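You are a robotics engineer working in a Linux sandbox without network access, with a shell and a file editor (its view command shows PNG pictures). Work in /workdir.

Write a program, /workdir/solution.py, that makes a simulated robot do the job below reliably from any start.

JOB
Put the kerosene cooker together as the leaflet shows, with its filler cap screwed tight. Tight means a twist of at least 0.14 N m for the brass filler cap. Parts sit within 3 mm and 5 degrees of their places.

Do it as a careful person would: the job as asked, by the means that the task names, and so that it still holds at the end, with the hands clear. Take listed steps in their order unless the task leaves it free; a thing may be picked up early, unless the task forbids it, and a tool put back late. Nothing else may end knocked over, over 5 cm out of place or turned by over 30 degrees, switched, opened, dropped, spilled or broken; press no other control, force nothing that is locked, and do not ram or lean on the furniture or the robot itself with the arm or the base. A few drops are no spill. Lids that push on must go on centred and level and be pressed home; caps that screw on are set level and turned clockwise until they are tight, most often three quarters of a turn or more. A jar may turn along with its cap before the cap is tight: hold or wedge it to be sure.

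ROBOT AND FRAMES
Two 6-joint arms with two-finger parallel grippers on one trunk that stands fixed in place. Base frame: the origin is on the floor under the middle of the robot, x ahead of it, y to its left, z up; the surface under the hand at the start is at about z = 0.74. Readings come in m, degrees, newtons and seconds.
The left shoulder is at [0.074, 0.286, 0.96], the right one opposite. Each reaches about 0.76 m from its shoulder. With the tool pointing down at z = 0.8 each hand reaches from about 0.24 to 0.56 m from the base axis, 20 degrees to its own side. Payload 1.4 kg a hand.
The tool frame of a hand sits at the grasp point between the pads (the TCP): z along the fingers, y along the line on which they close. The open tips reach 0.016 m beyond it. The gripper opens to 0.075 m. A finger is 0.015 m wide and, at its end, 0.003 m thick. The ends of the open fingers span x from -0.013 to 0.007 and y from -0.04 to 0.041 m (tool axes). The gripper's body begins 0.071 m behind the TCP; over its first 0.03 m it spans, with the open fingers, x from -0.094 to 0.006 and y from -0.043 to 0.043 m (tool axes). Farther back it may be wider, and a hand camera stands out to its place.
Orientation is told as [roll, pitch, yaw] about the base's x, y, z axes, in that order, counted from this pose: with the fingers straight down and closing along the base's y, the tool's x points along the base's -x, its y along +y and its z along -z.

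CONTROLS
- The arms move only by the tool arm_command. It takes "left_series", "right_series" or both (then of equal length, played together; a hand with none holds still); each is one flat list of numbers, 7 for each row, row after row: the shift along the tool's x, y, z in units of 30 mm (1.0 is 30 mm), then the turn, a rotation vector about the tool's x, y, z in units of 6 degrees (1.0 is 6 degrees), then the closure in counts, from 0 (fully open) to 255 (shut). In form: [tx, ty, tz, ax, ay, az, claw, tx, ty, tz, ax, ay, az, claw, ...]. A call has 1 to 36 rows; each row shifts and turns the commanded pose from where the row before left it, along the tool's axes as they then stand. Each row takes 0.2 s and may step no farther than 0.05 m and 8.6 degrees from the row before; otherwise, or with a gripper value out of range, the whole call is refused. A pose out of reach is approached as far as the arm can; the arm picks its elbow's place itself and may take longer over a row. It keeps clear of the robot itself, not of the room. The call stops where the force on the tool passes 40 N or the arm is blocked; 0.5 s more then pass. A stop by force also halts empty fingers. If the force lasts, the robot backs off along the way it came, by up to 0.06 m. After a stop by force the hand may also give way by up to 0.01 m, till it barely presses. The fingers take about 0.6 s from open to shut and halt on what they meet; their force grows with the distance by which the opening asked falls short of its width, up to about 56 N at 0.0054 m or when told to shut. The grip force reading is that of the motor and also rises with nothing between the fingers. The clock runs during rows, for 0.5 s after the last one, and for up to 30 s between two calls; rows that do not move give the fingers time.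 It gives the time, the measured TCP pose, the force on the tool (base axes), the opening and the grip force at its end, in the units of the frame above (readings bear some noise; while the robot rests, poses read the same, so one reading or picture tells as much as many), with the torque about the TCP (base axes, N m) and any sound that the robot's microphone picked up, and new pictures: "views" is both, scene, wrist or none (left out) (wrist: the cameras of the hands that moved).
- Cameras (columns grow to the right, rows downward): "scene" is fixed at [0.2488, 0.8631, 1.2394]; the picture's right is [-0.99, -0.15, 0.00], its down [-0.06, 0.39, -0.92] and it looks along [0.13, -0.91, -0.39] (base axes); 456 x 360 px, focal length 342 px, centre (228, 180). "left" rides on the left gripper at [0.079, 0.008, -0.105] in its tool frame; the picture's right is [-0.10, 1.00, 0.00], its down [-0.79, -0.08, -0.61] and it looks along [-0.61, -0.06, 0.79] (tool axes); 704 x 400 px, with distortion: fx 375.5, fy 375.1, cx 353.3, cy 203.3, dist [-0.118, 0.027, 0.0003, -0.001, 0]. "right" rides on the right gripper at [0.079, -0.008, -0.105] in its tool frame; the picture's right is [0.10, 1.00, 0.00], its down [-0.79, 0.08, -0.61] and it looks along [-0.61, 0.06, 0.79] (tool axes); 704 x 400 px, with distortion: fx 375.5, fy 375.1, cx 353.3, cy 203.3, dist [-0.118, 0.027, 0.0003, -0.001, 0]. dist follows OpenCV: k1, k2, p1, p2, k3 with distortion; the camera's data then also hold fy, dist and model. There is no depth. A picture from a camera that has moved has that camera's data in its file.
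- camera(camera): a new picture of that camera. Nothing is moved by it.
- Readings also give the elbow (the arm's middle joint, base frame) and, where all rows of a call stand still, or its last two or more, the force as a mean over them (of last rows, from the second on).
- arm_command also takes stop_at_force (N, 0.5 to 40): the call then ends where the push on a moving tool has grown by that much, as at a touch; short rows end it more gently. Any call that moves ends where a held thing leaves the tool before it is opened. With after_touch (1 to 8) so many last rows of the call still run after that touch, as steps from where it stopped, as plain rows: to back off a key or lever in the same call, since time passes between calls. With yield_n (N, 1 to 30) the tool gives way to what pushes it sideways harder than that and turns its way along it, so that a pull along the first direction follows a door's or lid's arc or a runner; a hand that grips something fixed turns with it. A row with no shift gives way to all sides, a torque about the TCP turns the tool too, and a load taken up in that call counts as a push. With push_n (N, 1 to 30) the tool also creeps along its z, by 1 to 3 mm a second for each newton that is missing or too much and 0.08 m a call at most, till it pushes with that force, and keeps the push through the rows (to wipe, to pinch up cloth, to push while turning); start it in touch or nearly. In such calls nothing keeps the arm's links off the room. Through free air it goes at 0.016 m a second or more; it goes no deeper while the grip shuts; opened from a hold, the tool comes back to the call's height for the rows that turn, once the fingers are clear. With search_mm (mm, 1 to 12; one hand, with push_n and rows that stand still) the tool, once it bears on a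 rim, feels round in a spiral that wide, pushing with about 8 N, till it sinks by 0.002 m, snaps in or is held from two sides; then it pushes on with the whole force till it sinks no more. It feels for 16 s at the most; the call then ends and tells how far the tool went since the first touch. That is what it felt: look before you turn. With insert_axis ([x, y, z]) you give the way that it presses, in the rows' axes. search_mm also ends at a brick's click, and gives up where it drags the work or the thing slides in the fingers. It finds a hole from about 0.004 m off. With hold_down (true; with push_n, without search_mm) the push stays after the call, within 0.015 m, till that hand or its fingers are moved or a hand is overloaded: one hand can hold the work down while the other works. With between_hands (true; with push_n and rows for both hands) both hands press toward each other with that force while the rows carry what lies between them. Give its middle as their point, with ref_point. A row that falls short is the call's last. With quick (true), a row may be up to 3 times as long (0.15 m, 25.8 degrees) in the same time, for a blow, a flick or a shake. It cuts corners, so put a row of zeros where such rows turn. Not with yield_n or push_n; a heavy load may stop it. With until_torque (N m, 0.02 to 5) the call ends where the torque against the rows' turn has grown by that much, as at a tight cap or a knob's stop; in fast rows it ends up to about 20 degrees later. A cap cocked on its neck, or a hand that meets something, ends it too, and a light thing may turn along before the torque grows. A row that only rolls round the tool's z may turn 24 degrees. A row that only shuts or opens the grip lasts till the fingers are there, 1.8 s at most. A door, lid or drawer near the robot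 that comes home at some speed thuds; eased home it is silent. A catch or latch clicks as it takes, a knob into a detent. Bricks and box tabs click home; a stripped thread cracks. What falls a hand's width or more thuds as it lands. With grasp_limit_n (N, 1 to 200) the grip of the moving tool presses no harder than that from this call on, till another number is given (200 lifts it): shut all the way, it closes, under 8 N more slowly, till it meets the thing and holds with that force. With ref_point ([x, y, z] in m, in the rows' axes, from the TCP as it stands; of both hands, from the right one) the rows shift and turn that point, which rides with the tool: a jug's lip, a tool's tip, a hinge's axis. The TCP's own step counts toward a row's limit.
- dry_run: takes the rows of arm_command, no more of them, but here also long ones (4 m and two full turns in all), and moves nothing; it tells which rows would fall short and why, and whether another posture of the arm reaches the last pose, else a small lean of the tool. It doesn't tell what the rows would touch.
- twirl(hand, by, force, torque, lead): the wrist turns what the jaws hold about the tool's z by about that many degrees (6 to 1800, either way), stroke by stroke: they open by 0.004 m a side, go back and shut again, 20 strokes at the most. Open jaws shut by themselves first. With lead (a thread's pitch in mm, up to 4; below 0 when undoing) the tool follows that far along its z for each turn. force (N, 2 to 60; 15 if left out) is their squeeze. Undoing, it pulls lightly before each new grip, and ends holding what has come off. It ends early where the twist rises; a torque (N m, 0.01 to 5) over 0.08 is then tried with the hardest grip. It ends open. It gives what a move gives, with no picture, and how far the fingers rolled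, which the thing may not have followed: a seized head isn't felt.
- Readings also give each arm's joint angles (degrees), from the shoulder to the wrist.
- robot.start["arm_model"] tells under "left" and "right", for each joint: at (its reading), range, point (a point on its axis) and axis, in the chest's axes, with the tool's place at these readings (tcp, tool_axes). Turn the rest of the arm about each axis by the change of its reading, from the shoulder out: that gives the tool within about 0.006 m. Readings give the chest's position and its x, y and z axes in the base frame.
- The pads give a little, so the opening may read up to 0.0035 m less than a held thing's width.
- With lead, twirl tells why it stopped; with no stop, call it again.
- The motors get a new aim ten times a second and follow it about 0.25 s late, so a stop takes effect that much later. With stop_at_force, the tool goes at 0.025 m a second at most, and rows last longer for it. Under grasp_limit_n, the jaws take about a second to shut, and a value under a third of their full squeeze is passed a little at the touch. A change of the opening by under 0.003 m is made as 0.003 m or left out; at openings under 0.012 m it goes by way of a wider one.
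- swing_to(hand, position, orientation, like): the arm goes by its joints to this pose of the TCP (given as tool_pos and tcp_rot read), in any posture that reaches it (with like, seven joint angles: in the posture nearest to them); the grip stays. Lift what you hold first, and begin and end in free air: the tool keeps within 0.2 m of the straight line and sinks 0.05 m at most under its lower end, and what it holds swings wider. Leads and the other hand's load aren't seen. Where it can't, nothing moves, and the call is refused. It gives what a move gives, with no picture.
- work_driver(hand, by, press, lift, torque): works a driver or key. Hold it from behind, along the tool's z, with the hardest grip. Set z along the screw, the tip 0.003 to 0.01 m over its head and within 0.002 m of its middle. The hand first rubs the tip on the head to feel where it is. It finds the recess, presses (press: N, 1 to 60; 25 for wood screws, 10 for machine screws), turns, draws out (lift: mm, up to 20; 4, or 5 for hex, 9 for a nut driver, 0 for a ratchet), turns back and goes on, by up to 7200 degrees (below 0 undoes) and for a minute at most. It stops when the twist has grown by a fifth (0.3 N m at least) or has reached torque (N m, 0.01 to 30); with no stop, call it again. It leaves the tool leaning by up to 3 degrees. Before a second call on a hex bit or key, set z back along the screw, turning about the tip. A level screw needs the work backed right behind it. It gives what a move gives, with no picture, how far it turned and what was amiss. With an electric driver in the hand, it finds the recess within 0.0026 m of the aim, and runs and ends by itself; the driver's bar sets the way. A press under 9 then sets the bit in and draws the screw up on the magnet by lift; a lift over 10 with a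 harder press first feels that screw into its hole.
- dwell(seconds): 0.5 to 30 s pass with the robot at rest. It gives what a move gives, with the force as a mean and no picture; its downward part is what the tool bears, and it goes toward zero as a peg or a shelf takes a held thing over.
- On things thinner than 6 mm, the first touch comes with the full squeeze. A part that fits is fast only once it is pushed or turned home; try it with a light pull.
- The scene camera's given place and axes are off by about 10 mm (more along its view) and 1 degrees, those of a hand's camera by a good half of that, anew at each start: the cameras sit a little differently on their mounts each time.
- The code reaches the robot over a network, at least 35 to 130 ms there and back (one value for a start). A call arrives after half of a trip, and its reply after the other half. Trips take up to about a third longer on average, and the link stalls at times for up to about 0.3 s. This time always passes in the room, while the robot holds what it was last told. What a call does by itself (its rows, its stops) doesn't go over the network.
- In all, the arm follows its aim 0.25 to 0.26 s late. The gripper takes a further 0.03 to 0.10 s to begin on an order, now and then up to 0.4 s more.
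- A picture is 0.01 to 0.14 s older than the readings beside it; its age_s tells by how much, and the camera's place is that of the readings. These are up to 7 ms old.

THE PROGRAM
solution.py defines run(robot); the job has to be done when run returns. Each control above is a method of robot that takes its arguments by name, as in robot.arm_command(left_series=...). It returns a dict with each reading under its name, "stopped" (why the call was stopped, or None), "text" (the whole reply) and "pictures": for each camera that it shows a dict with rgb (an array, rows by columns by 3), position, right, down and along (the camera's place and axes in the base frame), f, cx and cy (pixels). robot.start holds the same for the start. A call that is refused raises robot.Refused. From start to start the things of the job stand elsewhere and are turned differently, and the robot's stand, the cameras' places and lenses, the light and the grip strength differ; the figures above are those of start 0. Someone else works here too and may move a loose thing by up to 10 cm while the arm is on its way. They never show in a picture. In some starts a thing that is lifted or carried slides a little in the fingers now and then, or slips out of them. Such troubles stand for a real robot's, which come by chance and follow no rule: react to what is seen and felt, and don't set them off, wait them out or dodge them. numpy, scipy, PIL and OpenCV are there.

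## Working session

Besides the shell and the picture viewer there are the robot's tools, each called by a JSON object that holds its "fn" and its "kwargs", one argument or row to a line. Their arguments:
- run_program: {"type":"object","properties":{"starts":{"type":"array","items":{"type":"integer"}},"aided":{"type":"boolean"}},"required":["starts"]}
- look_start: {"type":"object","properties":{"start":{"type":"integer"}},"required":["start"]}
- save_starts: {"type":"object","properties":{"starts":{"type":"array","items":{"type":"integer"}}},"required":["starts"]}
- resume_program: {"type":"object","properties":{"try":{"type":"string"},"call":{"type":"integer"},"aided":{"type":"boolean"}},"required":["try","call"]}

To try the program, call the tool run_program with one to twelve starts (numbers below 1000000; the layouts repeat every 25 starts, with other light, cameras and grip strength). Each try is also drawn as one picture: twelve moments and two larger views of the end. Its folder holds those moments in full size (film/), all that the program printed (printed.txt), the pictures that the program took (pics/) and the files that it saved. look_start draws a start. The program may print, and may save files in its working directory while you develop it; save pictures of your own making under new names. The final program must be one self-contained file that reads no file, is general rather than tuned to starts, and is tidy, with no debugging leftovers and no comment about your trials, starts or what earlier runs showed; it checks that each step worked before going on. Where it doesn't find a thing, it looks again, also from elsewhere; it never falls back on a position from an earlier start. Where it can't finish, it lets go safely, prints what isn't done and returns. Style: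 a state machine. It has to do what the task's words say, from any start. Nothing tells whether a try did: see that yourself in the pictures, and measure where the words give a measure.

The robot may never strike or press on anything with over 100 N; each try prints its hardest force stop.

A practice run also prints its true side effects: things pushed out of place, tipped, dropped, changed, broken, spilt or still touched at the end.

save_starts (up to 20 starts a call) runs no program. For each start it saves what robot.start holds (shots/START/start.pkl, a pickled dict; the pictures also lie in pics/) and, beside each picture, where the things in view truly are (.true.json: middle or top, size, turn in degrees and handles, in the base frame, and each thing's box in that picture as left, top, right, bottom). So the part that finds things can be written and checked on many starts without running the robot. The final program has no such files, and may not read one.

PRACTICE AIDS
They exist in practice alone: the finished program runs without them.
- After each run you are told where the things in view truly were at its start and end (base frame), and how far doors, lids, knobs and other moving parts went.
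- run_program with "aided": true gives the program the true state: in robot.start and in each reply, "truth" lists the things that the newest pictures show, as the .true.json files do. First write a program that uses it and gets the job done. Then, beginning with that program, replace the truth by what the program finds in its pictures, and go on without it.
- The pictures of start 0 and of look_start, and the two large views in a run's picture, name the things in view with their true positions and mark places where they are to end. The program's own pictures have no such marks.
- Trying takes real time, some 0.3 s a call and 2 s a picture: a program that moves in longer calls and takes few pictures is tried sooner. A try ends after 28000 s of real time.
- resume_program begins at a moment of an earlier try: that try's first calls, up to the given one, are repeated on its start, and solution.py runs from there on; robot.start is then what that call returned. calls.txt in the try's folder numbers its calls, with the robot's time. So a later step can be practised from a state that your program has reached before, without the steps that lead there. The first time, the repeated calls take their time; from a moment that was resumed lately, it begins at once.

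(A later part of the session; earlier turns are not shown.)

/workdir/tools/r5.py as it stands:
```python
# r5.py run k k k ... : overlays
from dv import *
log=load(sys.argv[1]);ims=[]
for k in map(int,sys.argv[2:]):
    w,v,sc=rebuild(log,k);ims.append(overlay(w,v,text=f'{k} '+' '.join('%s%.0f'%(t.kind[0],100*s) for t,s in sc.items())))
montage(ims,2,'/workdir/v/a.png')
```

```bash
cd /workdir && ls runs; ls runs/016_start5 | head; cat runs/016_start5/dev.txt | cut -c1-190 | awk 'NR>95' | head -330
```

```text
002_start1
003_start0
004_start0
005_start0
005_start5
005_start7
006_start0
007_start0
008_start0
009_start0
010_start0
011_start0
012_start0
013_start0
014_start1
014_start10
014_start2
014_start3
014_start4
014_start5
014_start6
014_start7
014_start8
014_start9
015_start11
015_start13
015_start15
015_start17
015_start18
015_start19
016_start0
016_start5
016_start7
calls.txt
dev.txt
film
film.png
log.pkl
pics
printed.txt
solution.py
  p50 c220 l w13.1 t44 b58 c53 l2 l29 l50 l45 s40 BUR46 off 2.3 13.2 0.2 | true [  0.  -2. 107.] tilt 0 yaw -48.0 err [ 0.3 -0.1  0.2] est tilt 0.2
  p51 c221 r w0.0 t48 b67 c44 BUR38 i35 o45 j49 off 2.1 13.0 0.3 | true [  0.  -2. 107.] tilt 0 yaw -48.0 err [0.5 0.1 0. ] est tilt 0.3
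  p52 c225 l w13.1 t45 b59 c54 l2 l26 l50 l46 s40 BUR46 off 0.3 13.7 0.3 | true [ -1.  -0. 107.] tilt 0 yaw -48.0 err [ 0.7 -0.1  0.7] est tilt 0.3
  p53 c226 r w0.0 t47 b69 c46 BUR36 i35 o43 j50 off 0.3 13.7 0.1 | true [ -1.  -0. 107.] tilt 0 yaw -48.0 err [ 0.7 -0.1  0.7] est tilt 0.1
lower [burner] c226 t623 cpu90 left q[-37.1  47.2  56.1  64.9  92.1   6.6]
  p54 c230 l w13.1 t45 b60 c60 l-2 l39 l48 l41 s42 BUR45 off 1.0 1.2 0.2 | true [-1. -0. 95.] tilt 0 yaw -48.0 err [-0.   0.1  0.2] est tilt 0.2
  p55 c231 r w0.0 t47 b70 c47 BUR43 i35 o42 j51 off 0.9 1.1 0.1 | true [-1. -0. 95.] tilt 0 yaw -48.0 err [0.1 0.2 0.1] est tilt 0.1
release [burner] c231 t635 cpu92 left q[-37.3  47.4  58.6  62.3  91.9   6.3]
check [burner] c234 t644 cpu92 left q[-37.   48.1  49.7  71.1  92.2   6.6]
  p56 c235 l w32.2 t49 b59 c55 l2 l22 l49 s41 BUR46 off 1.2 0.4 0.1 | true [-1. -0. 94.] tilt 0 yaw -48.0 err [-0.2  0.1  0.4] est tilt 0.1
  p57 c236 r w0.0 t46 b71 c42 BUR40 i33 o46 j51 off 1.0 0.1 0.0 | true [-1. -0. 94.] tilt 0 yaw -48.0 err [0.1 0.3 0.1] est tilt 0.0
seek [burner] c236 t644 cpu93 left q[-37.1  48.1  49.6  71.2  92.2   6.4] leg
  p58 c241 r w0.0 t67 b55 l27 off 1.0 0.1 0.0 | true [-1. -0. 94.] tilt 0 yaw -48.0 err [0.1 0.3 0.1] est tilt 0.0
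  p59 c245 r w0.0 t44 b65 c37 BUR37 j57 l36 s35 off 1.0 0.1 0.0 | true [-1. -0. 94.] tilt 0 yaw -48.0 err [0.1 0.3 0.1] est tilt 0.0
approach [inner sleeve] c245 t666 cpu99 left q[ 33.7  -8.5 107.2  66.6  92.3   8.4]
  p60 c249 l w32.2 b75 o44 j55 INN54  | true [-370.3  -43.5   39. ] tilt 0 yaw 103.0 err [ 0.1  3.5 -0.3] est tilt 0.3
  p61 c252 l w32.2 b69 INN47 o40 j54  | true [-370.3  -43.5   39. ] tilt 0 yaw 103.0 err [-0.   3.6 -0.3] est tilt 0.2
pick [inner sleeve] c256 t699 cpu100 left q[ 15.3  15.8 121.5  20.9  91.5   3.2]
  p62 c257 l w32.2 b71 INN45 o43 j55  | true [-370.3  -43.5   39. ] tilt 0 yaw 103.0 err [-0.1  3.7 -0.3] est tilt 0.2
  p63 c261 l w12.6 b69 o44 j59 INN55  | true [-370.4  -40.5   69. ] tilt 0 yaw 104.0 err [-1.   2.9 -0.2] est tilt 0.3
carry_over [inner sleeve] c261 t708 cpu101 left q[ 15.5  12.5 117.7  27.8  91.5   2.7]
  p64 c265 l w12.6 t52 b66 b40 l36 l24 l23 s38 INN55 off 4.4 68.9 0.5 | true [ -5.    0.9 207. ] tilt 1 yaw 63.0 err [ 0.9 -0.1 -0.1] est tilt 0.5
  p65 c269 r w0.0 t40 b76 c47 b41 INN43 o45 j54 off 1.9 41.4 0.6 | true [ -1.  -2. 179.] tilt 1 yaw 63.0 err [-0.2  0.8  0.4] est tilt 0.6
align [inner sleeve] c269 t727 cpu103 left q[-37.6  35.5  58.8  64.3  87.5  -8. ]
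  p66 c275 l w12.6 t51 b63 b46 j38 l32 l33 l46 s36 INN48 off 1.0 12.8 0.2 | true [  0.  -1. 151.] tilt 0 yaw 63.0 err [ 0.8  0.7 -0.2] est tilt 0.2
  p67 c276 r w0.0 t39 b80 c48 b43 INN42 o41 j51 off 1.0 12.9 0.1 | true [  0.  -1. 151.] tilt 0 yaw 63.0 err [ 0.8  0.6 -0.1] est tilt 0.1
lower [inner sleeve] c276 t746 cpu105 left q[-37.3  34.6  66.7  56.9  88.1  -8.1]
  p68 c280 l w12.6 t53 b62 b45 j47 l28 l30 l45 s38 INN49 off 1.3 0.3 0.2 | true [ -2.  -1. 138.] tilt 0 yaw 63.0 err [0.8 0.7 0.3] est tilt 0.2
  p69 c281 r w0.0 t40 b78 c47 b43 INN41 o40 j56 off 1.3 0.3 0.2 | true [ -2.  -1. 138.] tilt 0 yaw 63.0 err [0.8 0.6 0.3] est tilt 0.2
release [inner sleeve] c281 t757 cpu106 left q[-37.1  34.4  70.   54.1  88.   -8.2]
check [inner sleeve] c284 t766 cpu106 left q[-37.1  34.4  63.   60.8  87.9  -8.1]
  p70 c285 l w31.7 t52 b64 b48 j37 l35 l50 l36 s38 INN51 off 2.2 0.6 0.2 | true [ -2.  -1. 138.] tilt 0 yaw 63.0 err [0.2 0.1 0.6] est tilt 0.2
  p71 c286 r w0.0 t39 b76 c48 b44 INN37 o39 j52 off 1.7 0.1 0.1 | true [ -2.  -1. 138.] tilt 0 yaw 63.0 err [0.5 0.5 0.1] est tilt 0.1
approach [outer sleeve] c286 t766 cpu107 left q[-37.1  34.5  62.9  60.9  87.9  -8.2]
  p72 c291 l w14.7 b72 j52 OUT47  | true [-317.9   50.5   37. ] tilt 0 yaw 13.0 err [ 0.2  3.2 -0.6] est tilt 0.3
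  p73 c293 l w14.7 b79 OUT42 j55  | true [-317.9   50.5   37. ] tilt 0 yaw 13.0 err [ 0.2  3.3 -0.6] est tilt 0.3
pick [outer sleeve] c295 t789 cpu108 left q[-0.1 31.  98.8 27.9 89.2 -3.6]
  p74 c296 l w14.7 b78 OUT44 j54  | true [-317.9   50.5   37. ] tilt 0 yaw 13.0 err [ 0.1  3.3 -0.6] est tilt 0.3
  p75 c300 l w1.8 b76 j55 OUT47  | true [-319.9   51.4   68. ] tilt 1 yaw 14.0 err [0.6 3.  0.1] est tilt 1.2
carry_over [outer sleeve] c300 t797 cpu109 left q[-0.1 28.5 95.3 34.  89.2 -3.9]
  p76 c304 l w1.4 t49 b62 b47 i55 l18 l21 l19 l44 s34 OUT42 off 5.5 96.1 2.5 | true [ -4.1   3.9 232. ] tilt 3 yaw -50.0 err [ 0.3 -0.4  0.1] est tilt 2.5
  p77 c308 r w0.0 t50 b74 b41 i36 OUT46 j61 off 1.2 86.7 0.6 | true [  0.  -2. 222.] tilt 1 yaw -51.0 err [-0.5  1.1  0.8] est tilt 0.6
align [outer sleeve] c308 t817 cpu112 left q[-40.7  40.3  39.1  82.4  97.1  17.4]
  p78 c316 l w1.4 t52 b58 b45 i36 l32 l20 l45 s38 OUT43 off 1.2 13.8 0.2 | true [  0.  -1. 150.] tilt 0 yaw -51.0 err [ 0.7  0.1 -0.1] est tilt 0.2
  p79 c317 r w0.0 t48 b72 b41 OUT37 j55 off 1.2 13.8 0.2 | true [  0.  -1. 150.] tilt 0 yaw -51.0 err [ 0.7  0.  -0.1] est tilt 0.2
  p80 c321 l w1.4 t51 b58 c58 b46 i35 l31 l18 l42 s38 OUT41 off 1.7 12.0 0.6 | true [ -2.  -0. 148.] tilt 0 yaw -51.0 err [0.7 0.3 0.1] est tilt 0.6
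  p81 c322 r w0.0 t48 b73 b43 OUT38 j58 off 1.5 12.0 0.5 | true [ -2.  -0. 148.] tilt 0 yaw -51.0 err [0.8 0.3 0.1] est tilt 0.5
  p82 c326 l w1.4 t53 b58 c59 b44 i39 l30 l20 l45 s37 OUT42 off 0.4 9.7 0.5 | true [  0.   0. 146.] tilt 0 yaw -51.0 err [-0.1  0.2 -0.2] est tilt 0.5
  p83 c327 r w0.0 t47 b76 b43 OUT38 j58 off 0.3 9.8 0.4 | true [  0.   0. 146.] tilt 0 yaw -51.0 err [-0.1  0.2 -0.1] est tilt 0.4
lower [outer sleeve] c327 t871 cpu116 left q[-40.3  34.7  66.2  61.   97.3  17.2]
  p84 c331 l w1.4 t53 b58 c62 b44 i44 l27 l22 l43 s39 OUT42 off 1.7 -0.1 0.3 | true [ -1.  -1. 136.] tilt 0 yaw -51.0 err [-0.2  0.  -0. ] est tilt 0.3
  p85 c332 r w0.0 t44 b73 b46 i20 OUT39 j59 off 1.4 -0.1 0.2 | true [ -1.  -1. 136.] tilt 0 yaw -51.0 err [-0.   0.1 -0. ] est tilt 0.2
release [outer sleeve] c332 t882 cpu118 left q[-40.3  34.3  69.1  58.5  97.7  17.2]
check [outer sleeve] c335 t890 cpu118 left q[-40.1  35.1  61.6  65.4  97.9  17.5]
  p86 c336 l w15.5 t52 b60 b43 i49 l32 l21 l39 s37 OUT49 off 2.2 -0.5 0.7 | true [ -1.  -1. 136.] tilt 0 yaw -51.0 err [-0.4 -0.1 -0.4] est tilt 0.7
  p87 c337 r w0.0 t47 b73 b46 i17 OUT41 j62 off 1.7 -0.4 0.4 | true [ -1.  -1. 136.] tilt 0 yaw -51.0 err [-0.1  0.1 -0.3] est tilt 0.4
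approach [jacket] c337 t890 cpu119 left q[-40.2  35.2  61.5  65.5  97.8  17.4]
  p88 c342 l w15.5 t42 b74 b42 i43 o42 JAC45  | true [-185.8   42.8   45. ] tilt 0 yaw -90.0 err [-0.   2.  -0.1] est tilt 0.1
  p89 c346 l w15.5 t48 b71 b50 o38 JAC57  | true [-185.8   42.8   45. ] tilt 0 yaw -90.0 err [ 0.   1.9 -0.1] est tilt 0.1
pick [jacket] c349 t926 cpu121 left q[-20.   24.4 107.8  17.8  87.1  -7.3]
  p90 c350 l w15.5 t44 b74 b43 o36 JAC56  | true [-185.8   42.8   45. ] tilt 0 yaw -90.0 err [ 0.1  1.9 -0. ] est tilt 0.0
  p91 c354 l w0.8 t45 b70 b47 o41 JAC58  | true [-184.7   40.8   61. ] tilt 5 yaw -95.0 err [1.  1.1 0.8] est tilt 4.6
carry_over [jacket] c354 t934 cpu122 left q[-20.1  21.5 104.7  23.8  87.1  -7.2]
  p92 c358 l w0.8 b61 l15 l18 l25 l20 s38 JAC57 off 6.7 111.4 1.7 | true [ -5.   -2.1 255. ] tilt 2 yaw -126.0 err [ 0.1 -0.5  0.3] est tilt 1.7
  p93 c364 r w0.0 t43 b65 c67 b48 o34 JAC63 l11 l21 s35 off 0.6 85.2 0.2 | true [  0.   0. 229.] tilt 0 yaw -127.0 err [-0.   0.6  0.2] est tilt 0.2
align [jacket] c364 t961 cpu125 left q[-44.2  20.3  70.   54.   87.6   1.4]
  p94 c369 l w0.8 t57 b61 i30 o49 l16 l24 l25 l23 s38 JAC49 off 2.4 11.7 0.9 | true [  0.  -2. 155.] tilt 1 yaw -127.0 err [0.9 0.4 0.7] est tilt 0.9
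  p95 c370 r w0.0 t42 b64 b48 o31 JAC59 l12 l22 s34 off 2.6 11.7 0.9 | true [  0.  -2. 155.] tilt 1 yaw -127.0 err [0.8 0.2 0.7] est tilt 0.9
  p96 c374 l w0.8 t62 b61 i43 o51 l17 l24 l25 l22 s36 JAC53 off 2.8 11.6 0.5 | true [ -1.  -2. 155.] tilt 0 yaw -127.0 err [-0.1 -0.2  0.6] est tilt 0.5
  p97 c375 r w0.0 t42 b64 b50 o41 JAC61 l10 l21 s36 off 2.5 11.6 0.5 | true [ -1.  -2. 155.] tilt 0 yaw -127.0 err [0.1 0.  0.6] est tilt 0.5
  p98 c379 l w0.8 t63 b61 i52 o51 l11 l24 l27 l22 s37 JAC54 off 2.7 11.9 0.4 | true [ -3.   -1.1 156. ] tilt 0 yaw -126.0 err [ 0.8  0.1 -0.1] est tilt 0.4
  p99 c380 r w0.0 t42 b65 b52 o33 JAC58 l9 l20 s34 off 2.4 11.9 0.3 | true [ -3.   -1.1 156. ] tilt 0 yaw -126.0 err [ 0.9  0.3 -0.1] est tilt 0.3
  p100 c384 l w0.8 t60 b60 i44 o48 l17 l25 l25 l22 s40 JAC55 off 0.3 10.7 0.1 | true [  0.   0. 154.] tilt 0 yaw -126.0 err [-0.2  0.1  0.7] est tilt 0.1
  p101 c385 r w0.0 t41 b64 b53 o43 JAC60 l8 l20 s34 off 0.4 10.6 0.1 | true [  0.   0. 154.] tilt 0 yaw -126.0 err [-0.1  0.4  0.6] est tilt 0.1
lower [jacket] c385 t1017 cpu132 left q[-44.3  18.   90.5  34.8  87.1   1.3]
  p102 c389 l w0.8 t68 b61 i43 o45 l15 l23 l27 l28 s39 JAC54 off 2.2 0.7 0.4 | true [ -2.  -1. 144.] tilt 1 yaw -127.0 err [ 0.5 -0.5  0.7] est tilt 0.4
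  p103 c390 r w0.0 t43 b63 b51 o47 JAC60 l6 l21 s33 off 1.6 0.6 0.3 | true [ -2.  -1. 144.] tilt 0 yaw -127.0 err [0.8 0.  0.6] est tilt 0.3
release [jacket] c390 t1028 cpu133 left q[-44.3  18.   92.8  32.8  87.6   1.2]
check [jacket] c393 t1037 cpu133 left q[-44.2  18.1  86.2  39.9  88.    1.3]
  p104 c394 l w14.7 t65 b63 i50 o52 l21 l24 l27 l26 s37 JAC54 off 1.8 0.2 0.3 | true [ -2.  -1. 144.] tilt 0 yaw -127.0 err [0.7 0.3 0.2] est tilt 0.3
  p105 c395 r w0.0 t43 b65 b52 i31 o47 JAC58 l6 l20 s35 off 1.3 0.1 0.2 | true [ -2.  -1. 144.] tilt 0 yaw -127.0 err [0.9 0.6 0.1] est tilt 0.2
seek [jacket] c395 t1037 cpu135 left q[-44.2  18.   86.3  40.   88.    1.3] leg
  p106 c399 r w0.0 t55 b51 c23 l25 l39 s39 off 1.3 0.1 0.2 | true [ -2.  -1. 144.] tilt 0 yaw -127.0 err [0.8 0.6 0.1] est tilt 0.2
  p107 c402 r w0.0 t55 b54 l16 l30 l7 s37 off 1.3 0.1 0.2 | true [ -2.  -1. 144.] tilt 0 yaw -127.0 err [0.8 0.6 0.1] est tilt 0.2
approach [leg] c402 t1055 cpu141 left q[ 33.8  -7.9 106.6  66.1  92.1   8.4]
  p108 c406 r w28.0 b56 l23 l12 l11 s37 LEG2  | true [ 345.5 -142.    75. ] tilt 0 yaw -90.0 err [ 7.8 -2.7 14.3] est tilt 0.1
  TROUBLE the leg is not where it was
recover [leg] c406 t1063 cpu142 right q[ -0.3 -29.1 126.3  51.5 106.1  26.7]
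seek [leg] c406 t1063 cpu142 right q[ -0.3 -29.1 126.3  51.5 106.1  26.7] leg
  p109 c410 r w0.0 t39 b48 c22 b45 j51 l19 l25 s33  leg lost: [([0.29, -0.325, 0.827], 0), ([0.36, -0.326, 0.827], 0), ([0.43, -0.326, 0.827], 0), ([0.5, -0.327, 0.827], 0)]
  p110 c414 r w0.0 t46 b49 b52 l42 s38  leg lost: [([0.29, -0.325, 0.827], 0), ([0.36, -0.326, 0.827], 0), ([0.43, -0.326, 0.827], 0), ([0.5, -0.327, 0.827], 0)]
approach [leg] c414 t1078 cpu147 right q[  9.1 -12.2 122.2  61.   94.4  43.1]
  p111 c417 r w28.0 b58 l28 l13 l17 s35 LEG29  | true [ 345.5 -142.    75. ] tilt 0 yaw -90.0 err [ 0.4 -2.8 14.4] est tilt 0.1
  p112 c420 r w28.0 b59 l31 l8 l11 s36 LEG50  | true [ 345.5 -142.    75. ] tilt 0 yaw -90.0 err [ 0.5 -2.8 -1.2] est tilt 2.4
pick [leg] c422 t1104 cpu149 right q[  0.9 -24.2 148.7  26.9 106.8  29.1]
  p113 c423 r w28.0 b57 LEG49 l47 l24 l17 s36  | true [ 345.5 -142.    75. ] tilt 0 yaw -90.0 err [ 0.2 -3.1 -0.1] est tilt 1.3
  p114 c427 r w11.8 b58 l28 l9 l8 s37 LEG57  | true [ 346.5 -141.   106. ] tilt 0 yaw -91.0 err [-0.7 -3.9  0.4] est tilt 0.7
carry_over [leg] c427 t1112 cpu151 right q[  0.7 -26.3 142.4  35.3 106.9  29.1]
put_aside [leg] c427 t1112 cpu151 right q[  0.7 -26.3 142.4  35.3 106.9  29.1]
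  p115 c430 r w11.8 b74 LEG57  | true [-186.9  -63.3  108. ] tilt 10 yaw 0.0 err [0.1 1.4 0.7] est tilt 10.2
seek [leg] c437 t1145 cpu152 right q[57.6 43.1 64.5 30.6 87.8  1. ] leg
  p116 c442 l w0.0 t43 b59 b45  leg lost: [([0.341, 0.151, 0.759], 90), ([0.36, -0.326, 0.827], 0), ([0.43, -0.326, 0.827], 0), ([0.5, -0.327, 0.827], 0)]
  p117 c445 l w0.0 t42 b66 c54 b54 i26 o61 j52 l27 s35  leg lost: [([0.341, 0.151, 0.759], 90), ([0.36, -0.326, 0.827], 0), ([0.43, -0.326, 0.827], 0), ([0.5, -0.327, 0.827], 0)]
  p118 c448 l w0.0 t46 b66 c49 b50 i34 o49 j49 l21 s32  leg lost: [([0.341, 0.151, 0.759], 90), ([0.36, -0.326, 0.827], 0), ([0.43, -0.326, 0.827], 0), ([0.5, -0.327, 0.827], 0)]
  p119 c451 l w0.0 t48 b64 c48  leg lost: [([0.341, 0.151, 0.759], 90), ([0.36, -0.326, 0.827], 0), ([0.43, -0.326, 0.827], 0), ([0.5, -0.327, 0.827], 0)]
  p120 c454 l w0.0 b71  leg lost: [([0.341, 0.151, 0.759], 90), ([0.36, -0.326, 0.827], 0), ([0.43, -0.326, 0.827], 0), ([0.5, -0.327, 0.827], 0)]
  p121 c457 l w0.0 t43 b60 c38  leg lost: [([0.341, 0.151, 0.759], 90), ([0.36, -0.326, 0.827], 0), ([0.43, -0.326, 0.827], 0), ([0.5, -0.327, 0.827], 0)]
  p122 c461 r w0.0 t49 b61 c56 b51 i27 o56 j61 l23 s39  leg lost: [([0.341, 0.151, 0.759], 90), ([0.36, -0.326, 0.827], 0), ([0.43, -0.326, 0.827], 0), ([0.5, -0.327, 0.827], 0)]
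  p123 c465 l w0.0 t45 b60 c45 b59 i33 o61 j57 l22 l24 l39 s33  leg lost: [([0.341, 0.151, 0.759], 90), ([0.36, -0.326, 0.827], 0), ([0.43, -0.326, 0.827], 0), ([0.5, -0.327, 0.827], 0)]
  p124 c468 l w0.0 t41 b64 c48 b50 i48 o54 j51 l34 s38  leg lost: [([0.341, 0.151, 0.759], 90), ([0.36, -0.326, 0.827], 0), ([0.43, -0.326, 0.827], 0), ([0.5, -0.327, 0.827], 0)]
  p125 c471 l w0.0 t42 b61 c49 b51 i50 o60 j56  leg lost: [([0.341, 0.151, 0.759], 90), ([0.36, -0.326, 0.827], 0), ([0.43, -0.326, 0.827], 0), ([0.5, -0.327, 0.827], 0)]
  p126 c474 l w0.0 t46 b60 c52 b54 i37 o52 j53 l39 s35  leg lost: [([0.341, 0.151, 0.759], 90), ([0.36, -0.326, 0.827], 0), ([0.43, -0.326, 0.827], 0), ([0.5, -0.327, 0.827], 0)]
  p127 c477 l w0.0 t41 b59 c50 b52 i44 o54 j49 l26 s32  leg lost: [([0.341, 0.151, 0.759], 90), ([0.36, -0.326, 0.827], 0), ([0.43, -0.326, 0.827], 0), ([0.5, -0.327, 0.827], 0)]
  p128 c480 l w0.0 t43 b62 c50 b53 i45 o58 j52 l21  leg lost: [([0.341, 0.151, 0.759], 90), ([0.36, -0.326, 0.827], 0), ([0.43, -0.326, 0.827], 0), ([0.5, -0.327, 0.827], 0)]
  p129 c483 l w0.0 t39 b69 b53 i50 o51 j54 l26 l26 l23 s37  leg lost: [([0.341, 0.151, 0.759], 90), ([0.36, -0.326, 0.827], 0), ([0.43, -0.326, 0.827], 0), ([0.5, -0.327, 0.827], 0)]
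  TROUBLE the leg is not to be found
recover [leg] c483 t1334 cpu262 right q[-34.2  -8.3 107.7  66.1  86.6  -8.4]
seek [leg] c483 t1334 cpu262 right q[-34.2  -8.3 107.7  66.1  86.6  -8.4] leg
  p130 c486 l w0.0 t44 b62 c47 b57 j63  leg lost: [([0.341, 0.151, 0.759], 90), ([0.36, -0.326, 0.827], 0), ([0.43, -0.326, 0.827], 0), ([0.5, -0.327, 0.827], 0)]
  p131 c489 l w0.0 t49 b64 c57 b52 i24 o51 j57 s38  leg lost: [([0.341, 0.151, 0.759], 90), ([0.36, -0.326, 0.827], 0), ([0.43, -0.326, 0.827], 0), ([0.5, -0.327, 0.827], 0)]
< truncated lines 162-254 >
  p198 c691 l w0.0 t46 b56 b44 i26 o58 j52 l35 LEG37 l19 s16 off 4.4 19.0 2.8 | true [ 54.  57. 149.] tilt 1 yaw -57.0 err [ 2.8 -9.7  0.5] est tilt 2.8
  p199 c695 r w11.5 t48 b67 i53 o48 j50 l28 LEG37 off 3.0 22.7 0.8 | true [ 52.9  65.9 148. ] tilt 2 yaw -56.0 err [ 5.  -7.9  5.2] est tilt 0.8
  p200 c696 l w0.0 t39 b55 b49 i29 o56 j49 l31 LEG34 l16 l52 s13 off 3.1 23.4 0.3 | true [ 52.9  65.9 148. ] tilt 2 yaw -56.0 err [  5.2 -12.7   5.9] est tilt 0.3
  p201 c700 r w11.5 t45 b71 i58 o47 j49 l24 LEG48 off 4.5 14.9 3.7 | true [ 49.8  68.9 144. ] tilt 2 yaw -56.0 err [ 3.4 -4.8  1.3] est tilt 3.7
  p202 c701 l w0.0 t44 b55 b49 i29 o54 j50 l30 l17 l51 s23 LEG20 off 4.5 14.9 3.7 | true [ 49.8  68.9 144. ] tilt 2 yaw -56.0 err [ 3.4 -4.8  1.3] est tilt 3.7
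  p203 c704 r w11.5 t61 i57 o47 j52 l25 LEG52 off 2.5 17.7 0.2 | true [ 50.9  60.9 147. ] tilt 2 yaw -56.0 err [ 3.4 -3.7  1.2] est tilt 0.2
  p204 c705 l w0.0 t43 b57 b45 i29 o55 j54 l32 LEG-10 l15 s18 off 2.5 17.7 0.2 | true [ 50.9  60.9 147. ] tilt 2 yaw -56.0 err [ 3.4 -3.7  1.2] est tilt 0.2
  p205 c709 r w11.5 t54 i54 o51 j53 l19 LEG55 off 2.0 18.1 0.4 | true [ 52.   59.9 148. ] tilt 2 yaw -56.0 err [ 2.6 -3.4  0.6] est tilt 0.4
  p206 c710 l w0.0 t45 b56 b46 i34 o56 j53 l31 LEG53 l20 s17 off 3.3 20.3 2.3 | true [ 52.   59.9 148. ] tilt 2 yaw -56.0 err [  5.9 -10.3   2.8] est tilt 2.3
lower [leg] c710 t1977 cpu433 right q[31.3 36.2 64.3 50.3 90.9  3.8]
  p207 c714 r w11.5 t57 i56 o47 j49 l26 LEG30 off 3.3 1.3 0.1 | true [ 46.8  67.8 129. ] tilt 0 yaw -56.0 err [ 6.5 -9.8  2.8] est tilt 0.1
  p208 c715 l w0.0 t44 b60 b42 i30 o57 j50 l31 l55 s16 off 3.3 1.3 0.1 | true [ 46.8  67.8 129. ] tilt 0 yaw -56.0 err [ 6.5 -9.8  2.8] est tilt 0.1
  p209 c718 r w11.5 t53 i56 o44 j51 l25 LEG38 off 4.3 2.2 1.2 | true [ 46.8  67.8 130. ] tilt 0 yaw -56.0 err [ 5.1 -7.8  2.7] est tilt 1.2
  p210 c719 l w0.0 t47 b59 b45 i33 o56 j51 l32 l56 s18 off 4.3 2.2 1.2 | true [ 46.8  67.8 130. ] tilt 0 yaw -56.0 err [ 5.1 -7.8  2.7] est tilt 1.2
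  p211 c721 r w11.5 t50 i54 o48 j47 l25 LEG48 off 2.2 14.0 1.3 | true [ 48.9  63.9 143. ] tilt 1 yaw -55.0 err [ 4.2 -5.5  1.5] est tilt 1.3
  p212 c722 l w0.0 t39 b56 b47 i32 o56 j51 l33 LEG45 l26 s18 off 1.3 17.3 1.2 | true [ 48.9  63.9 143. ] tilt 1 yaw -55.0 err [ 8.7 -9.9  4.8] est tilt 1.2
align [leg] c722 t2003 cpu438 right q[31.1 39.  60.6 52.3 90.5  3.6]
  p213 c726 r w11.5 t50 i56 o47 j51 l19 LEG34 off 2.0 18.0 0.9 | true [ 46.9  64.8 146. ] tilt 0 yaw -55.0 err [ 5.6 -8.4  2.5] est tilt 0.9
  p214 c727 l w0.0 t41 b57 b48 i33 o56 j51 l32 l24 s13 LEG38 off 1.6 19.0 0.2 | true [ 46.9  64.8 146. ] tilt 0 yaw -55.0 err [  6.6 -10.3   3.5] est tilt 0.2
  p215 c731 r w11.8 t45 i57 o47 j50 l16 LEG32 off 2.1 19.2 0.9 | true [ 48.8  66.9 145. ] tilt 0 yaw -55.0 err [ 5.6 -8.7  4.7] est tilt 0.9
  p216 c732 l w0.0 t40 b52 b49 i31 o59 j53 l28 LEG20 l25 l51 s18 off 2.1 19.2 0.9 | true [ 48.8  66.9 145. ] tilt 0 yaw -55.0 err [ 5.6 -8.7  4.7] est tilt 0.9
  p217 c736 r w11.8 t48 i60 o48 j46 l25 LEG31 off 0.3 17.1 0.2 | true [ 48.9  64.9 143. ] tilt 1 yaw -55.0 err [ 6.4 -9.4  4.6] est tilt 0.2
  p218 c737 l w0.0 t39 b56 b47 i36 o54 j52 l30 LEG45 l29 s16 off 0.3 17.8 0.9 | true [ 48.9  64.9 143. ] tilt 1 yaw -55.0 err [  7.  -10.5   5.3] est tilt 0.9
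lower [leg] c737 t2042 cpu443 right q[31.1 39.3 60.  52.8 90.5  3.7]
  p219 c741 r w11.8 t54 i56 o46 j51 l26 LEG33 off 2.7 6.1 0.6 | true [ 47.9  65.8 131. ] tilt 1 yaw -55.0 err [ 5.  -8.1  5.6] est tilt 0.6
  p220 c742 l w0.0 t44 b59 b44 i34 o56 j53 l28 l54 s18 off 2.7 6.1 0.6 | true [ 47.9  65.8 131. ] tilt 1 yaw -55.0 err [ 5.  -8.1  5.6] est tilt 0.6
  p221 c745 r w11.8 t55 i56 o47 j51 l30 LEG40 off 1.3 7.9 2.3 | true [ 47.9  64.8 131. ] tilt 0 yaw -55.0 err [ 5.1 -6.2  7.4] est tilt 2.3
  p222 c746 l w0.0 t43 b59 b40 i32 o58 j53 l30 LEG36 l53 s26 off 1.1 9.8 0.9 | true [ 47.9  64.8 131. ] tilt 0 yaw -55.0 err [ 8.5 -9.2  9.3] est tilt 0.9
  p223 c748 r w11.8 t55 i56 o48 j48 l28 LEG40 off 1.6 23.6 4.8 | true [ 47.9  64.8 138. ] tilt 1 yaw -52.0 err [ 3.1 -3.2 15.9] est tilt 4.8
  p224 c749 l w0.0 t43 b56 b50 i30 o60 j52 l29 LEG36 l54 s21 off 1.4 23.6 3.7 | true [ 47.9  65.8 138. ] tilt 1 yaw -52.0 err [  1.8 -11.7  16. ] est tilt 3.7
align [leg] c749 t2068 cpu449 right q[31.5 40.3 59.3 53.  91.4  3.7]
  p225 c753 r w11.8 t56 b60 i51 o49 j50 l26 LEG30 off 0.8 19.8 3.2 | true [ 51.9  65.9 132. ] tilt 3 yaw -52.0 err [ 6.4 -7.5 18.2] est tilt 3.2
  p226 c754 l w0.0 t41 b59 b42 i32 o60 j51 l30 LEG33 l51 s16 off 3.8 24.9 3.3 | true [ 51.9  65.9 132. ] tilt 3 yaw -52.0 err [10.1 -8.5 23.3] est tilt 3.3
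  p227 c758 r w11.8 t56 i54 o46 j52 l30 LEG41 off 4.6 14.7 5.4 | true [ 45.9  65.8 129. ] tilt 2 yaw -52.0 err [ 2.2 -2.3 15.9] est tilt 5.4
  p228 c759 l w0.0 t51 b58 b48 i32 o59 j51 l32 LEG28 l53 s20 off 4.6 14.7 5.4 | true [ 45.9  65.8 129. ] tilt 2 yaw -52.0 err [ 2.2 -2.3 15.9] est tilt 5.4
  p229 c763 r w11.8 t70 b61 i47 o48 j53 l16 LEG40 off 0.9 15.4 1.6 | true [ 53.   58.9 131. ] tilt 7 yaw -52.0 err [ 3.2 -4.7 14.9] est tilt 1.6
  p230 c764 l w0.0 t42 b59 b51 i30 o56 j53 l30 LEG35 l51 s17 off 1.5 16.0 4.0 | true [ 53.   58.9 131. ] tilt 7 yaw -52.0 err [ 5.3 -9.6 15.3] est tilt 4.0
  p231 c768 r w11.8 t69 b65 i51 o51 j51 l23 LEG34 off 0.8 19.2 0.8 | true [ 49.9  62.9 131. ] tilt 3 yaw -52.0 err [ 5.3 -7.3 18.7] est tilt 0.8
  p232 c769 l w0.0 t43 b57 b49 i27 o59 j51 l34 LEG36 l52 s13 off 0.5 20.6 2.3 | true [ 49.9  62.9 131. ] tilt 3 yaw -52.0 err [  6.9 -10.4  20. ] est tilt 2.3
  p233 c773 r w11.8 t57 i54 o50 j51 l29 LEG39 off 2.8 18.5 6.0 | true [ 47.9  64.8 131. ] tilt 1 yaw -52.0 err [ 1.5 -1.5 17.6] est tilt 6.0
  p234 c774 l w0.0 t43 b60 b50 i33 o59 j52 l33 LEG26 l50 s20 off 2.8 18.5 6.0 | true [ 47.9  64.8 131. ] tilt 1 yaw -52.0 err [ 1.5 -1.5 17.6] est tilt 6.0
lower [leg] c774 t2136 cpu459 right q[31.2 39.7 62.1 50.5 90.5  3.9]
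  p235 c778 r w11.8 t76 b65 i44 o51 j54 l17 LEG37 off 5.2 13.9 2.0 | true [ 50.  60. 128.] tilt 8 yaw -52.0 err [ 2.8 -3.4 16.4] est tilt 2.0
  p236 c779 l w0.0 t49 b59 b52 i26 o56 j55 l33 LEG33 l47 s19 off 3.2 14.5 6.2 | true [ 50.  60. 128.] tilt 8 yaw -52.0 err [  2.6 -11.   16.6] est tilt 6.2
  p237 c782 r w11.8 t77 b62 i42 o52 j53 l19 LEG32 off 6.1 11.6 6.4 | true [ 50.  60. 128.] tilt 8 yaw -52.0 err [ 4.7 -7.7 13.6] est tilt 6.4
  p238 c783 l w0.0 t47 b59 b51 i29 o54 j54 l33 s16 LEG34 off 1.9 11.3 4.8 | true [ 50.  60. 128.] tilt 8 yaw -52.0 err [  6.1 -10.2  13.6] est tilt 4.8
  p239 c785 r w11.8 t62 i51 o46 j51 l22 LEG37 off 1.0 16.7 3.5 | true [ 50.  62. 133.] tilt 3 yaw -52.0 err [ 2.3 -3.7 14.1] est tilt 3.5
  p240 c786 l w0.0 t40 b60 b51 i30 o56 j49 l31 l52 s17 LEG39 off 2.5 14.5 3.5 | true [ 50.  62. 133.] tilt 3 yaw -52.0 err [ -0.3 -10.3  11.8] est tilt 3.5
align [leg] c786 t2163 cpu465 right q[31.3 36.  68.3 45.6 91.   3.8]
  p241 c790 r w11.8 t55 i54 o49 j48 l25 LEG31 off 3.1 19.6 3.3 | true [ 55.  67. 137.] tilt 4 yaw -52.0 err [ 4.7 -6.6 13. ] est tilt 3.3
  p242 c791 l w0.0 t44 b59 b56 i31 o53 j49 l31 LEG32 l28 s22 off 6.6 16.6 6.1 | true [ 55.  67. 137.] tilt 4 yaw -52.0 err [-12.3 -12.1   9.7] est tilt 6.1
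  p243 c795 r w11.8 t62 b48 b60 i43 o50 j43 l6 LEG51 off 7.3 6.4 9.0 | true [ 68.  69. 135.] tilt 9 yaw -52.0 err [ 1.5 -2.7  1. ] est tilt 9.0
  p244 c796 l w0.0 t46 b56 b49 i28 o55 j50 l34 LEG31 l18 l55 s19 off 15.0 6.5 9.7 | true [ 68.  69. 135.] tilt 9 yaw -52.0 err [1.4 3.9 0.9] est tilt 9.7
  p245 c800 r w11.8 t56 b68 i57 o50 j51 l29 LEG47 off 1.4 17.9 0.8 | true [ 55.  51. 148.] tilt 1 yaw -52.0 err [-1.1  2.2  0.4] est tilt 0.8
  p246 c801 l w0.0 t46 b60 b49 i28 o56 j51 l33 LEG34 l21 s24 off 3.5 18.1 0.7 | true [ 55.  51. 148.] tilt 1 yaw -52.0 err [-1.4  1.1  0.6] est tilt 0.7
  p247 c803 r w11.8 t59 i55 o49 j50 l27 LEG51 off 0.6 17.2 0.2 | true [ 55.  55. 148.] tilt 0 yaw -52.0 err [ 0.4  0.6 -0.3] est tilt 0.2
  p248 c804 l w0.0 t43 b60 b50 i30 o55 j52 l32 LEG43 l19 s22 off 5.5 19.4 0.6 | true [ 55.  55. 148.] tilt 0 yaw -52.0 err [ 1.8 -5.7  1.9] est tilt 0.6
  p249 c808 r w11.8 t47 i58 o50 j52 l24 LEG44 off 1.0 17.0 0.7 | true [ 54.  61. 145.] tilt 1 yaw -52.0 err [ 2.9 -5.6  2.5] est tilt 0.7
  p250 c809 l w0.0 t44 b60 b48 i29 o55 j53 l32 LEG52 l16 s16 off 6.9 17.1 3.0 | true [ 54.  61. 145.] tilt 1 yaw -52.0 err [ 5.7 -8.8  2.5] est tilt 3.0
lower [leg] c809 t2223 cpu475 right q[30.6 39.5 58.9 54.7 89.6  3.9]
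  p251 c813 r w11.8 t66 i55 o46 j51 l24 LEG36 off 2.2 1.8 2.4 | true [ 50.  64. 131.] tilt 3 yaw -52.0 err [ 4.2 -7.7  1.2] est tilt 2.4
  p252 c814 l w0.0 t52 b60 b54 i27 o55 j49 l35 LEG30 l47 s18 off 2.5 3.2 2.3 | true [ 50.  64. 131.] tilt 3 yaw -52.0 err [ 5.1 -9.3  2.6] est tilt 2.3
  p253 c817 r w11.8 t58 i51 o47 j50 l5 LEG34 off 3.5 5.0 2.3 | true [ 51.  64. 131.] tilt 3 yaw -52.0 err [ 3.2 -7.2  4.5] est tilt 2.3
  p254 c818 l w0.0 t52 b61 b54 i35 o57 j48 l34 LEG40 l45 s15 off 2.3 1.0 4.4 | true [ 51.  64. 131.] tilt 3 yaw -52.0 err [ -1.9 -10.8   0.3] est tilt 4.4
  TROUBLE the leg does not go home
recover [leg] c818 t2243 cpu479 right q[32.4 38.2 64.7 48.6 93.6  4.3]
put_aside [leg] c819 t2249 cpu479 right q[32.4 38.3 58.6 54.4 93.7  4.2]
  p255 c823 r w11.8 b72 LEG49  | true [-199.  -84.  114.] tilt 11 yaw -22.0 err [ 5.4 -4.6  1.2] est tilt 9.8
seek [leg] c829 t2278 cpu480 right q[61.4 42.6 62.7 36.7 90.5  3.8] leg
  p256 c834 l w0.0 t44 b70 c47 b52  leg lost: [([0.493, 0.073, 0.882], 180), ([0.304, 0.156, 0.759], 90), ([0.43, -0.326, 0.827], 0), ([0.5, -0.327, 0.827], 0)]
  p257 c837 l w0.0 t48 b65 c60 b50 i43 o61 j52 l34 l27 l24 s34  leg lost: [([0.493, 0.073, 0.882], 180), ([0.304, 0.156, 0.759], 90), ([0.43, -0.326, 0.827], 0), ([0.5, -0.327, 0.827], 0)]
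  p258 c840 l w0.0 t54 b58 s70  leg lost: [([0.493, 0.073, 0.882], 180), ([0.304, 0.156, 0.759], 90), ([0.43, -0.326, 0.827], 0), ([0.5, -0.327, 0.827], 0)]
  p259 c844 l w0.0 t43 b69 b53 i31 o49 j57 l36 l40 s36  leg lost: [([0.493, 0.073, 0.882], 180), ([0.304, 0.156, 0.759], 90), ([0.43, -0.326, 0.827], 0), ([0.5, -0.327, 0.827], 0)]
approach [leg] c844 t2314 cpu495 right q[-34.   -7.8 107.   65.8  87.4  -8.5]
  p260 c847 l w28.0 t59 b72 LEG41  | true [-138. -134.    7.] tilt 90 yaw -30.0 err [ 0.9 -1.1 -0.9] est tilt 89.1
  p261 c849 l w28.0 t60 b67 LEG42  | true [-138. -134.    7.] tilt 90 yaw -30.0 err [ 0.9 -1.1 -1. ] est tilt 89.1
pick [leg] c851 t2344 cpu496 left q[ -2.9  32.9 121.9  32.7 107.4 -63. ]
  p262 c852 l w28.0 t60 b69 LEG41  | true [-138. -134.    7.] tilt 90 yaw -30.0 err [ 1.  -1.1 -0.9] est tilt 89.1
  p263 c856 l w11.7 t62 b71 LEG39  | true [-139. -135.   36.] tilt 90 yaw -30.0 err [ 2.1 -2.1 -0. ] est tilt 88.7
carry_over [leg] c856 t2352 cpu497 left q[ -2.7  28.  120.8  39.2 107.5 -62.8]
  p264 c861 l w11.8 l13 j52 LEG56 off 2.4 48.6 1.1 | true [ 53.  57. 180.] tilt 179 yaw -72.0 err [ 2.5 -3.1 -0.9] est tilt 1.1
  p265 c866 r w0.0 t42 b74 c33 b54 j53 LEG52 off 1.1 23.0 0.6 | true [ 54.  55. 153.] tilt 180 yaw -72.0 err [0.3 1.7 0.5] est tilt 0.6
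align [leg] c866 t2380 cpu500 left q[-54.   53.9  46.2  62.   22.5 -74.4]
  p266 c870 l w11.8 j61 LEG60 off 0.6 20.1 0.5 | true [ 56.  54. 150.] tilt 179 yaw -72.0 err [-0.4  0.8  0.6] est tilt 0.5
  p267 c871 r w0.0 t42 b75 c42 b51 j51 LEG51 off 0.9 20.2 0.5 | true [ 56.  54. 150.] tilt 179 yaw -72.0 err [-0.6  1.4  0.7] est tilt 0.5
lower [leg] c871 t2391 cpu501 left q[-54.5  53.7  47.4  61.8  21.6 -75.8]
  p268 c875 l w11.8 j62 LEG56 off 1.5 0.5 0.4 | true [ 55.  54. 130.] tilt 180 yaw -72.0 err [-0.4  2.   1. ] est tilt 0.4
  p269 c876 r w0.0 t40 b73 c43 b50 j50 LEG47 off 0.2 0.5 0.2 | true [ 55.  54. 130.] tilt 180 yaw -72.0 err [-0.2  1.5  1. ] est tilt 0.2
release [leg] c876 t2403 cpu502 left q[-54.3  53.3  52.8  56.2  21.8 -75.1]
check [leg] c879 t2412 cpu502 left q[-54.1  53.9  40.4  66.8  22.1 -74.3]
  p270 c880 l w27.8 l6 j57 LEG47 off 0.8 -0.3 0.6 | true [ 55.  55. 130.] tilt 179 yaw -79.0 err [0.2 0.3 0.2] est tilt 0.6
  p271 c881 r w0.0 t42 b73 c37 b52 j48 l12 LEG31 off 0.6 -0.5 0.9 | true [ 55.  55. 130.] tilt 179 yaw -79.0 err [-0.4  1.3  0. ] est tilt 0.9
approach [leg] c881 t2412 cpu504 left q[-54.2  53.8  40.5  67.1  22.  -74.6]
  p272 c886 r w28.0 t50 b66 l29 l17 s37 LEG33  | true [344.  -8.  75.] tilt 0 yaw -90.0 err [1.6 1.  5. ] est tilt 1.2
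  p273 c889 r w28.0 t48 b67 LEG33 l3 s38  | true [344.  -8.  75.] tilt 0 yaw -90.0 err [1.7 1.6 3.5] est tilt 0.7
pick [leg] c893 t2453 cpu505 right q[ -4.8   8.5 118.8  24.7  87.8  -1.7]
  p274 c894 r w28.0 t55 b65 LEG38 l6 s38  | true [344.  -8.  75.] tilt 0 yaw -90.0 err [1.7 1.4 3.7] est tilt 0.6
  p275 c898 r w11.7 t49 b64 s39 LEG48  | true [343.  -8. 105.] tilt 0 yaw -91.0 err [1.1 1.3 0.3] est tilt 0.1
carry_over [leg] c898 t2462 cpu506 right q[ -4.7   6.3 114.2  31.6  87.8  -1.7]
  p276 c902 r w11.7 t62 b76 i56 o54 j48 l30 l45 LEG57 off 4.0 46.1 0.1 | true [-55. -57. 176.] tilt 0 yaw -46.0 err [ 2.4 -1.1  0.6] est tilt 0.1
  p277 c907 l w0.0 t47 b53 c45 b53 j50 l29 l22 s41 LEG56 off 2.5 21.5 0.5 | true [-56. -53. 152.] tilt 0 yaw -46.0 err [ 0.2 -0.  -0. ] est tilt 0.5
align [leg] c907 t2486 cpu510 right q[49.3 32.6 67.4 52.2 92.2  6.2]
  p278 c911 r w11.7 t62 b79 b60 i54 o52 j47 l24 LEG57 off 1.0 20.4 0.4 | true [-56. -55. 151.] tilt 0 yaw -46.0 err [ 0.4  0.  -0.1] est tilt 0.4
  p279 c912 l w0.0 t46 b53 c45 b48 j51 l24 LEG55 l21 s39 off 0.7 20.2 0.2 | true [-56. -55. 151.] tilt 0 yaw -46.0 err [ 0.3  0.1 -0.3] est tilt 0.2
lower [leg] c912 t2498 cpu512 right q[49.2 32.  68.8 51.2 91.6  6.4]
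  p280 c916 r w11.7 t48 b80 b49 i51 o45 j50 l27 LEG57 off 1.1 0.1 0.0 | true [-57. -55. 131.] tilt 0 yaw -46.0 err [ 0.9  0.5 -0.4] est tilt 0.0
  p281 c917 l w0.0 t48 b54 c44 b51 j50 l23 LEG58 l21 s41 off 0.7 0.1 0.4 | true [-57. -54. 131.] tilt 0 yaw -46.0 err [ 0.9 -0.5 -0.4] est tilt 0.4
release [leg] c917 t2510 cpu513 right q[49.2 32.3 72.8 47.  91.9  6.5]
check [leg] c920 t2519 cpu513 right q[49.2 33.6 59.6 59.1 91.6  6.5]
  p282 c921 r w28.6 t44 b76 i56 o54 j45 l26 l53 LEG47 off 0.5 -0.6 1.7 | true [-56. -53. 130.] tilt 1 yaw -46.0 err [ 0.7 -0.4 -0.1] est tilt 1.7
  p283 c922 l w0.0 t47 b54 c45 b51 j52 l21 l2 l17 s39 LEG44 off 0.3 -0.2 1.3 | true [-56. -53. 130.] tilt 1 yaw -46.0 err [ 0.6 -0.3  0.3] est tilt 1.3
seek [leg] c922 t2519 cpu515 right q[49.2 33.6 59.5 59.  91.6  6.5] leg
  p284 c927 r w0.0 b60 l36 s38 off 0.3 -0.2 1.3 | true [-56. -53. 130.] tilt 1 yaw -46.0 err [ 0.6 -0.3  0.3] est tilt 1.3
  p285 c930 r w0.0 t43 b70 c41 b50 j52 l27 LEG35 s38 off 0.4 -0.2 1.2 | true [-56. -53. 130.] tilt 1 yaw -46.0 err [ 0.6 -0.3  0.2] est tilt 1.2
  p286 c933 r w0.0 t40 b66 b32 j59 l43 s34 off 0.4 -0.2 1.2 | true [-56. -53. 130.] tilt 1 yaw -46.0 err [ 0.6 -0.3  0.2] est tilt 1.2
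approach [leg] c933 t2550 cpu524 right q[ -9.1  35.   71.5  50.3  64.8 -92.3]
  p287 c936 r w28.0 t51 b65 s36 LEG30  | true [345.  62.  75.] tilt 0 yaw -90.0 err [ 0.3  2.9 14.1] est tilt 0.1
```

```bash
cd /workdir && grep -n "p19[0-8] " runs/016_start5/dev.txt | cut -c1-170; grep -v "^  p\|sweep" runs/016_start5/dev.txt | sed -n '55,200p' | cut -c1-48 | paste - - - | column -t -s$'\t' | cut -c1-160; cd tools; OMP_NUM_THREADS=1 python3 r5.py 016_start5 197 198 199 200
```

```text
297:  p190 c663 r w0.0 t56 b63 l19 s38 off 2.6 -2.2 0.2 | true [ 54.  55. 130.] tilt 0 yaw -57.0 err [-0.4  2.7 -1.7] est tilt 0.2
299:  p191 c666 r w28.0 b75 i55 o48 j39 l15 LEG33 off 2.2 -2.2 0.1 | true [ 54.  55. 130.] tilt 0 yaw -57.0 err [-0.4  1.8 -1.7] est tilt 0.1
300:  p192 c669 r w28.0 t42 b77 i52 o47 j46 l23 LEG40 off 1.8 -2.0 0.2 | true [ 54.  55. 130.] tilt 0 yaw -57.0 err [-0.1  1.8 -1.5] est tilt 0.2
302:  p193 c674 r w28.0 t56 b54 i51 o51 j55 l29 LEG43 off 1.6 -1.8 0.2 | true [ 54.  55. 130.] tilt 0 yaw -57.0 err [ 0.   1.7 -1.3] est tilt 0.2
303:  p194 c678 r w11.5 t53 b76 i53 o48 j52 l26 LEG51 off 0.9 27.3 0.4 | true [ 54.1  54.  158. ] tilt 0 yaw -57.0 err [ 0.3  1.  -0.2] est tilt 0.4
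305:  p195 c681 r w11.5 t37 b75 i53 o49 j52 l25 LEG55 off 1.4 46.5 0.1 | true [ 54.1  54.  177. ] tilt 0 yaw -57.0 err [ 0.9 -0.  -0. ] est tilt 0.1
306:  p196 c686 l w0.0 t40 b57 b44 i27 o55 j49 l34 l18 s18 LEG30 off 1.1 21.4 0.2 | true [ 54.  57. 152.] tilt 0 yaw -57.0 err [ 1.3 -1.  -0.1] est tilt 0.2
308:  p197 c690 r w11.5 t52 i56 o49 j51 l24 LEG50 off 2.3 18.2 0.4 | true [ 54.  57. 149.] tilt 1 yaw -57.0 err [ 1.  -0.  -0.3] est tilt 0.4
309:  p198 c691 l w0.0 t46 b56 b44 i26 o58 j52 l35 LEG37 l19 s16 off 4.4 19.0 2.8 | true [ 54.  57. 149.] tilt 1 yaw -57.0 err [ 2.8 -9.7  0.5] est tilt 2.8bash: column: command not found
```

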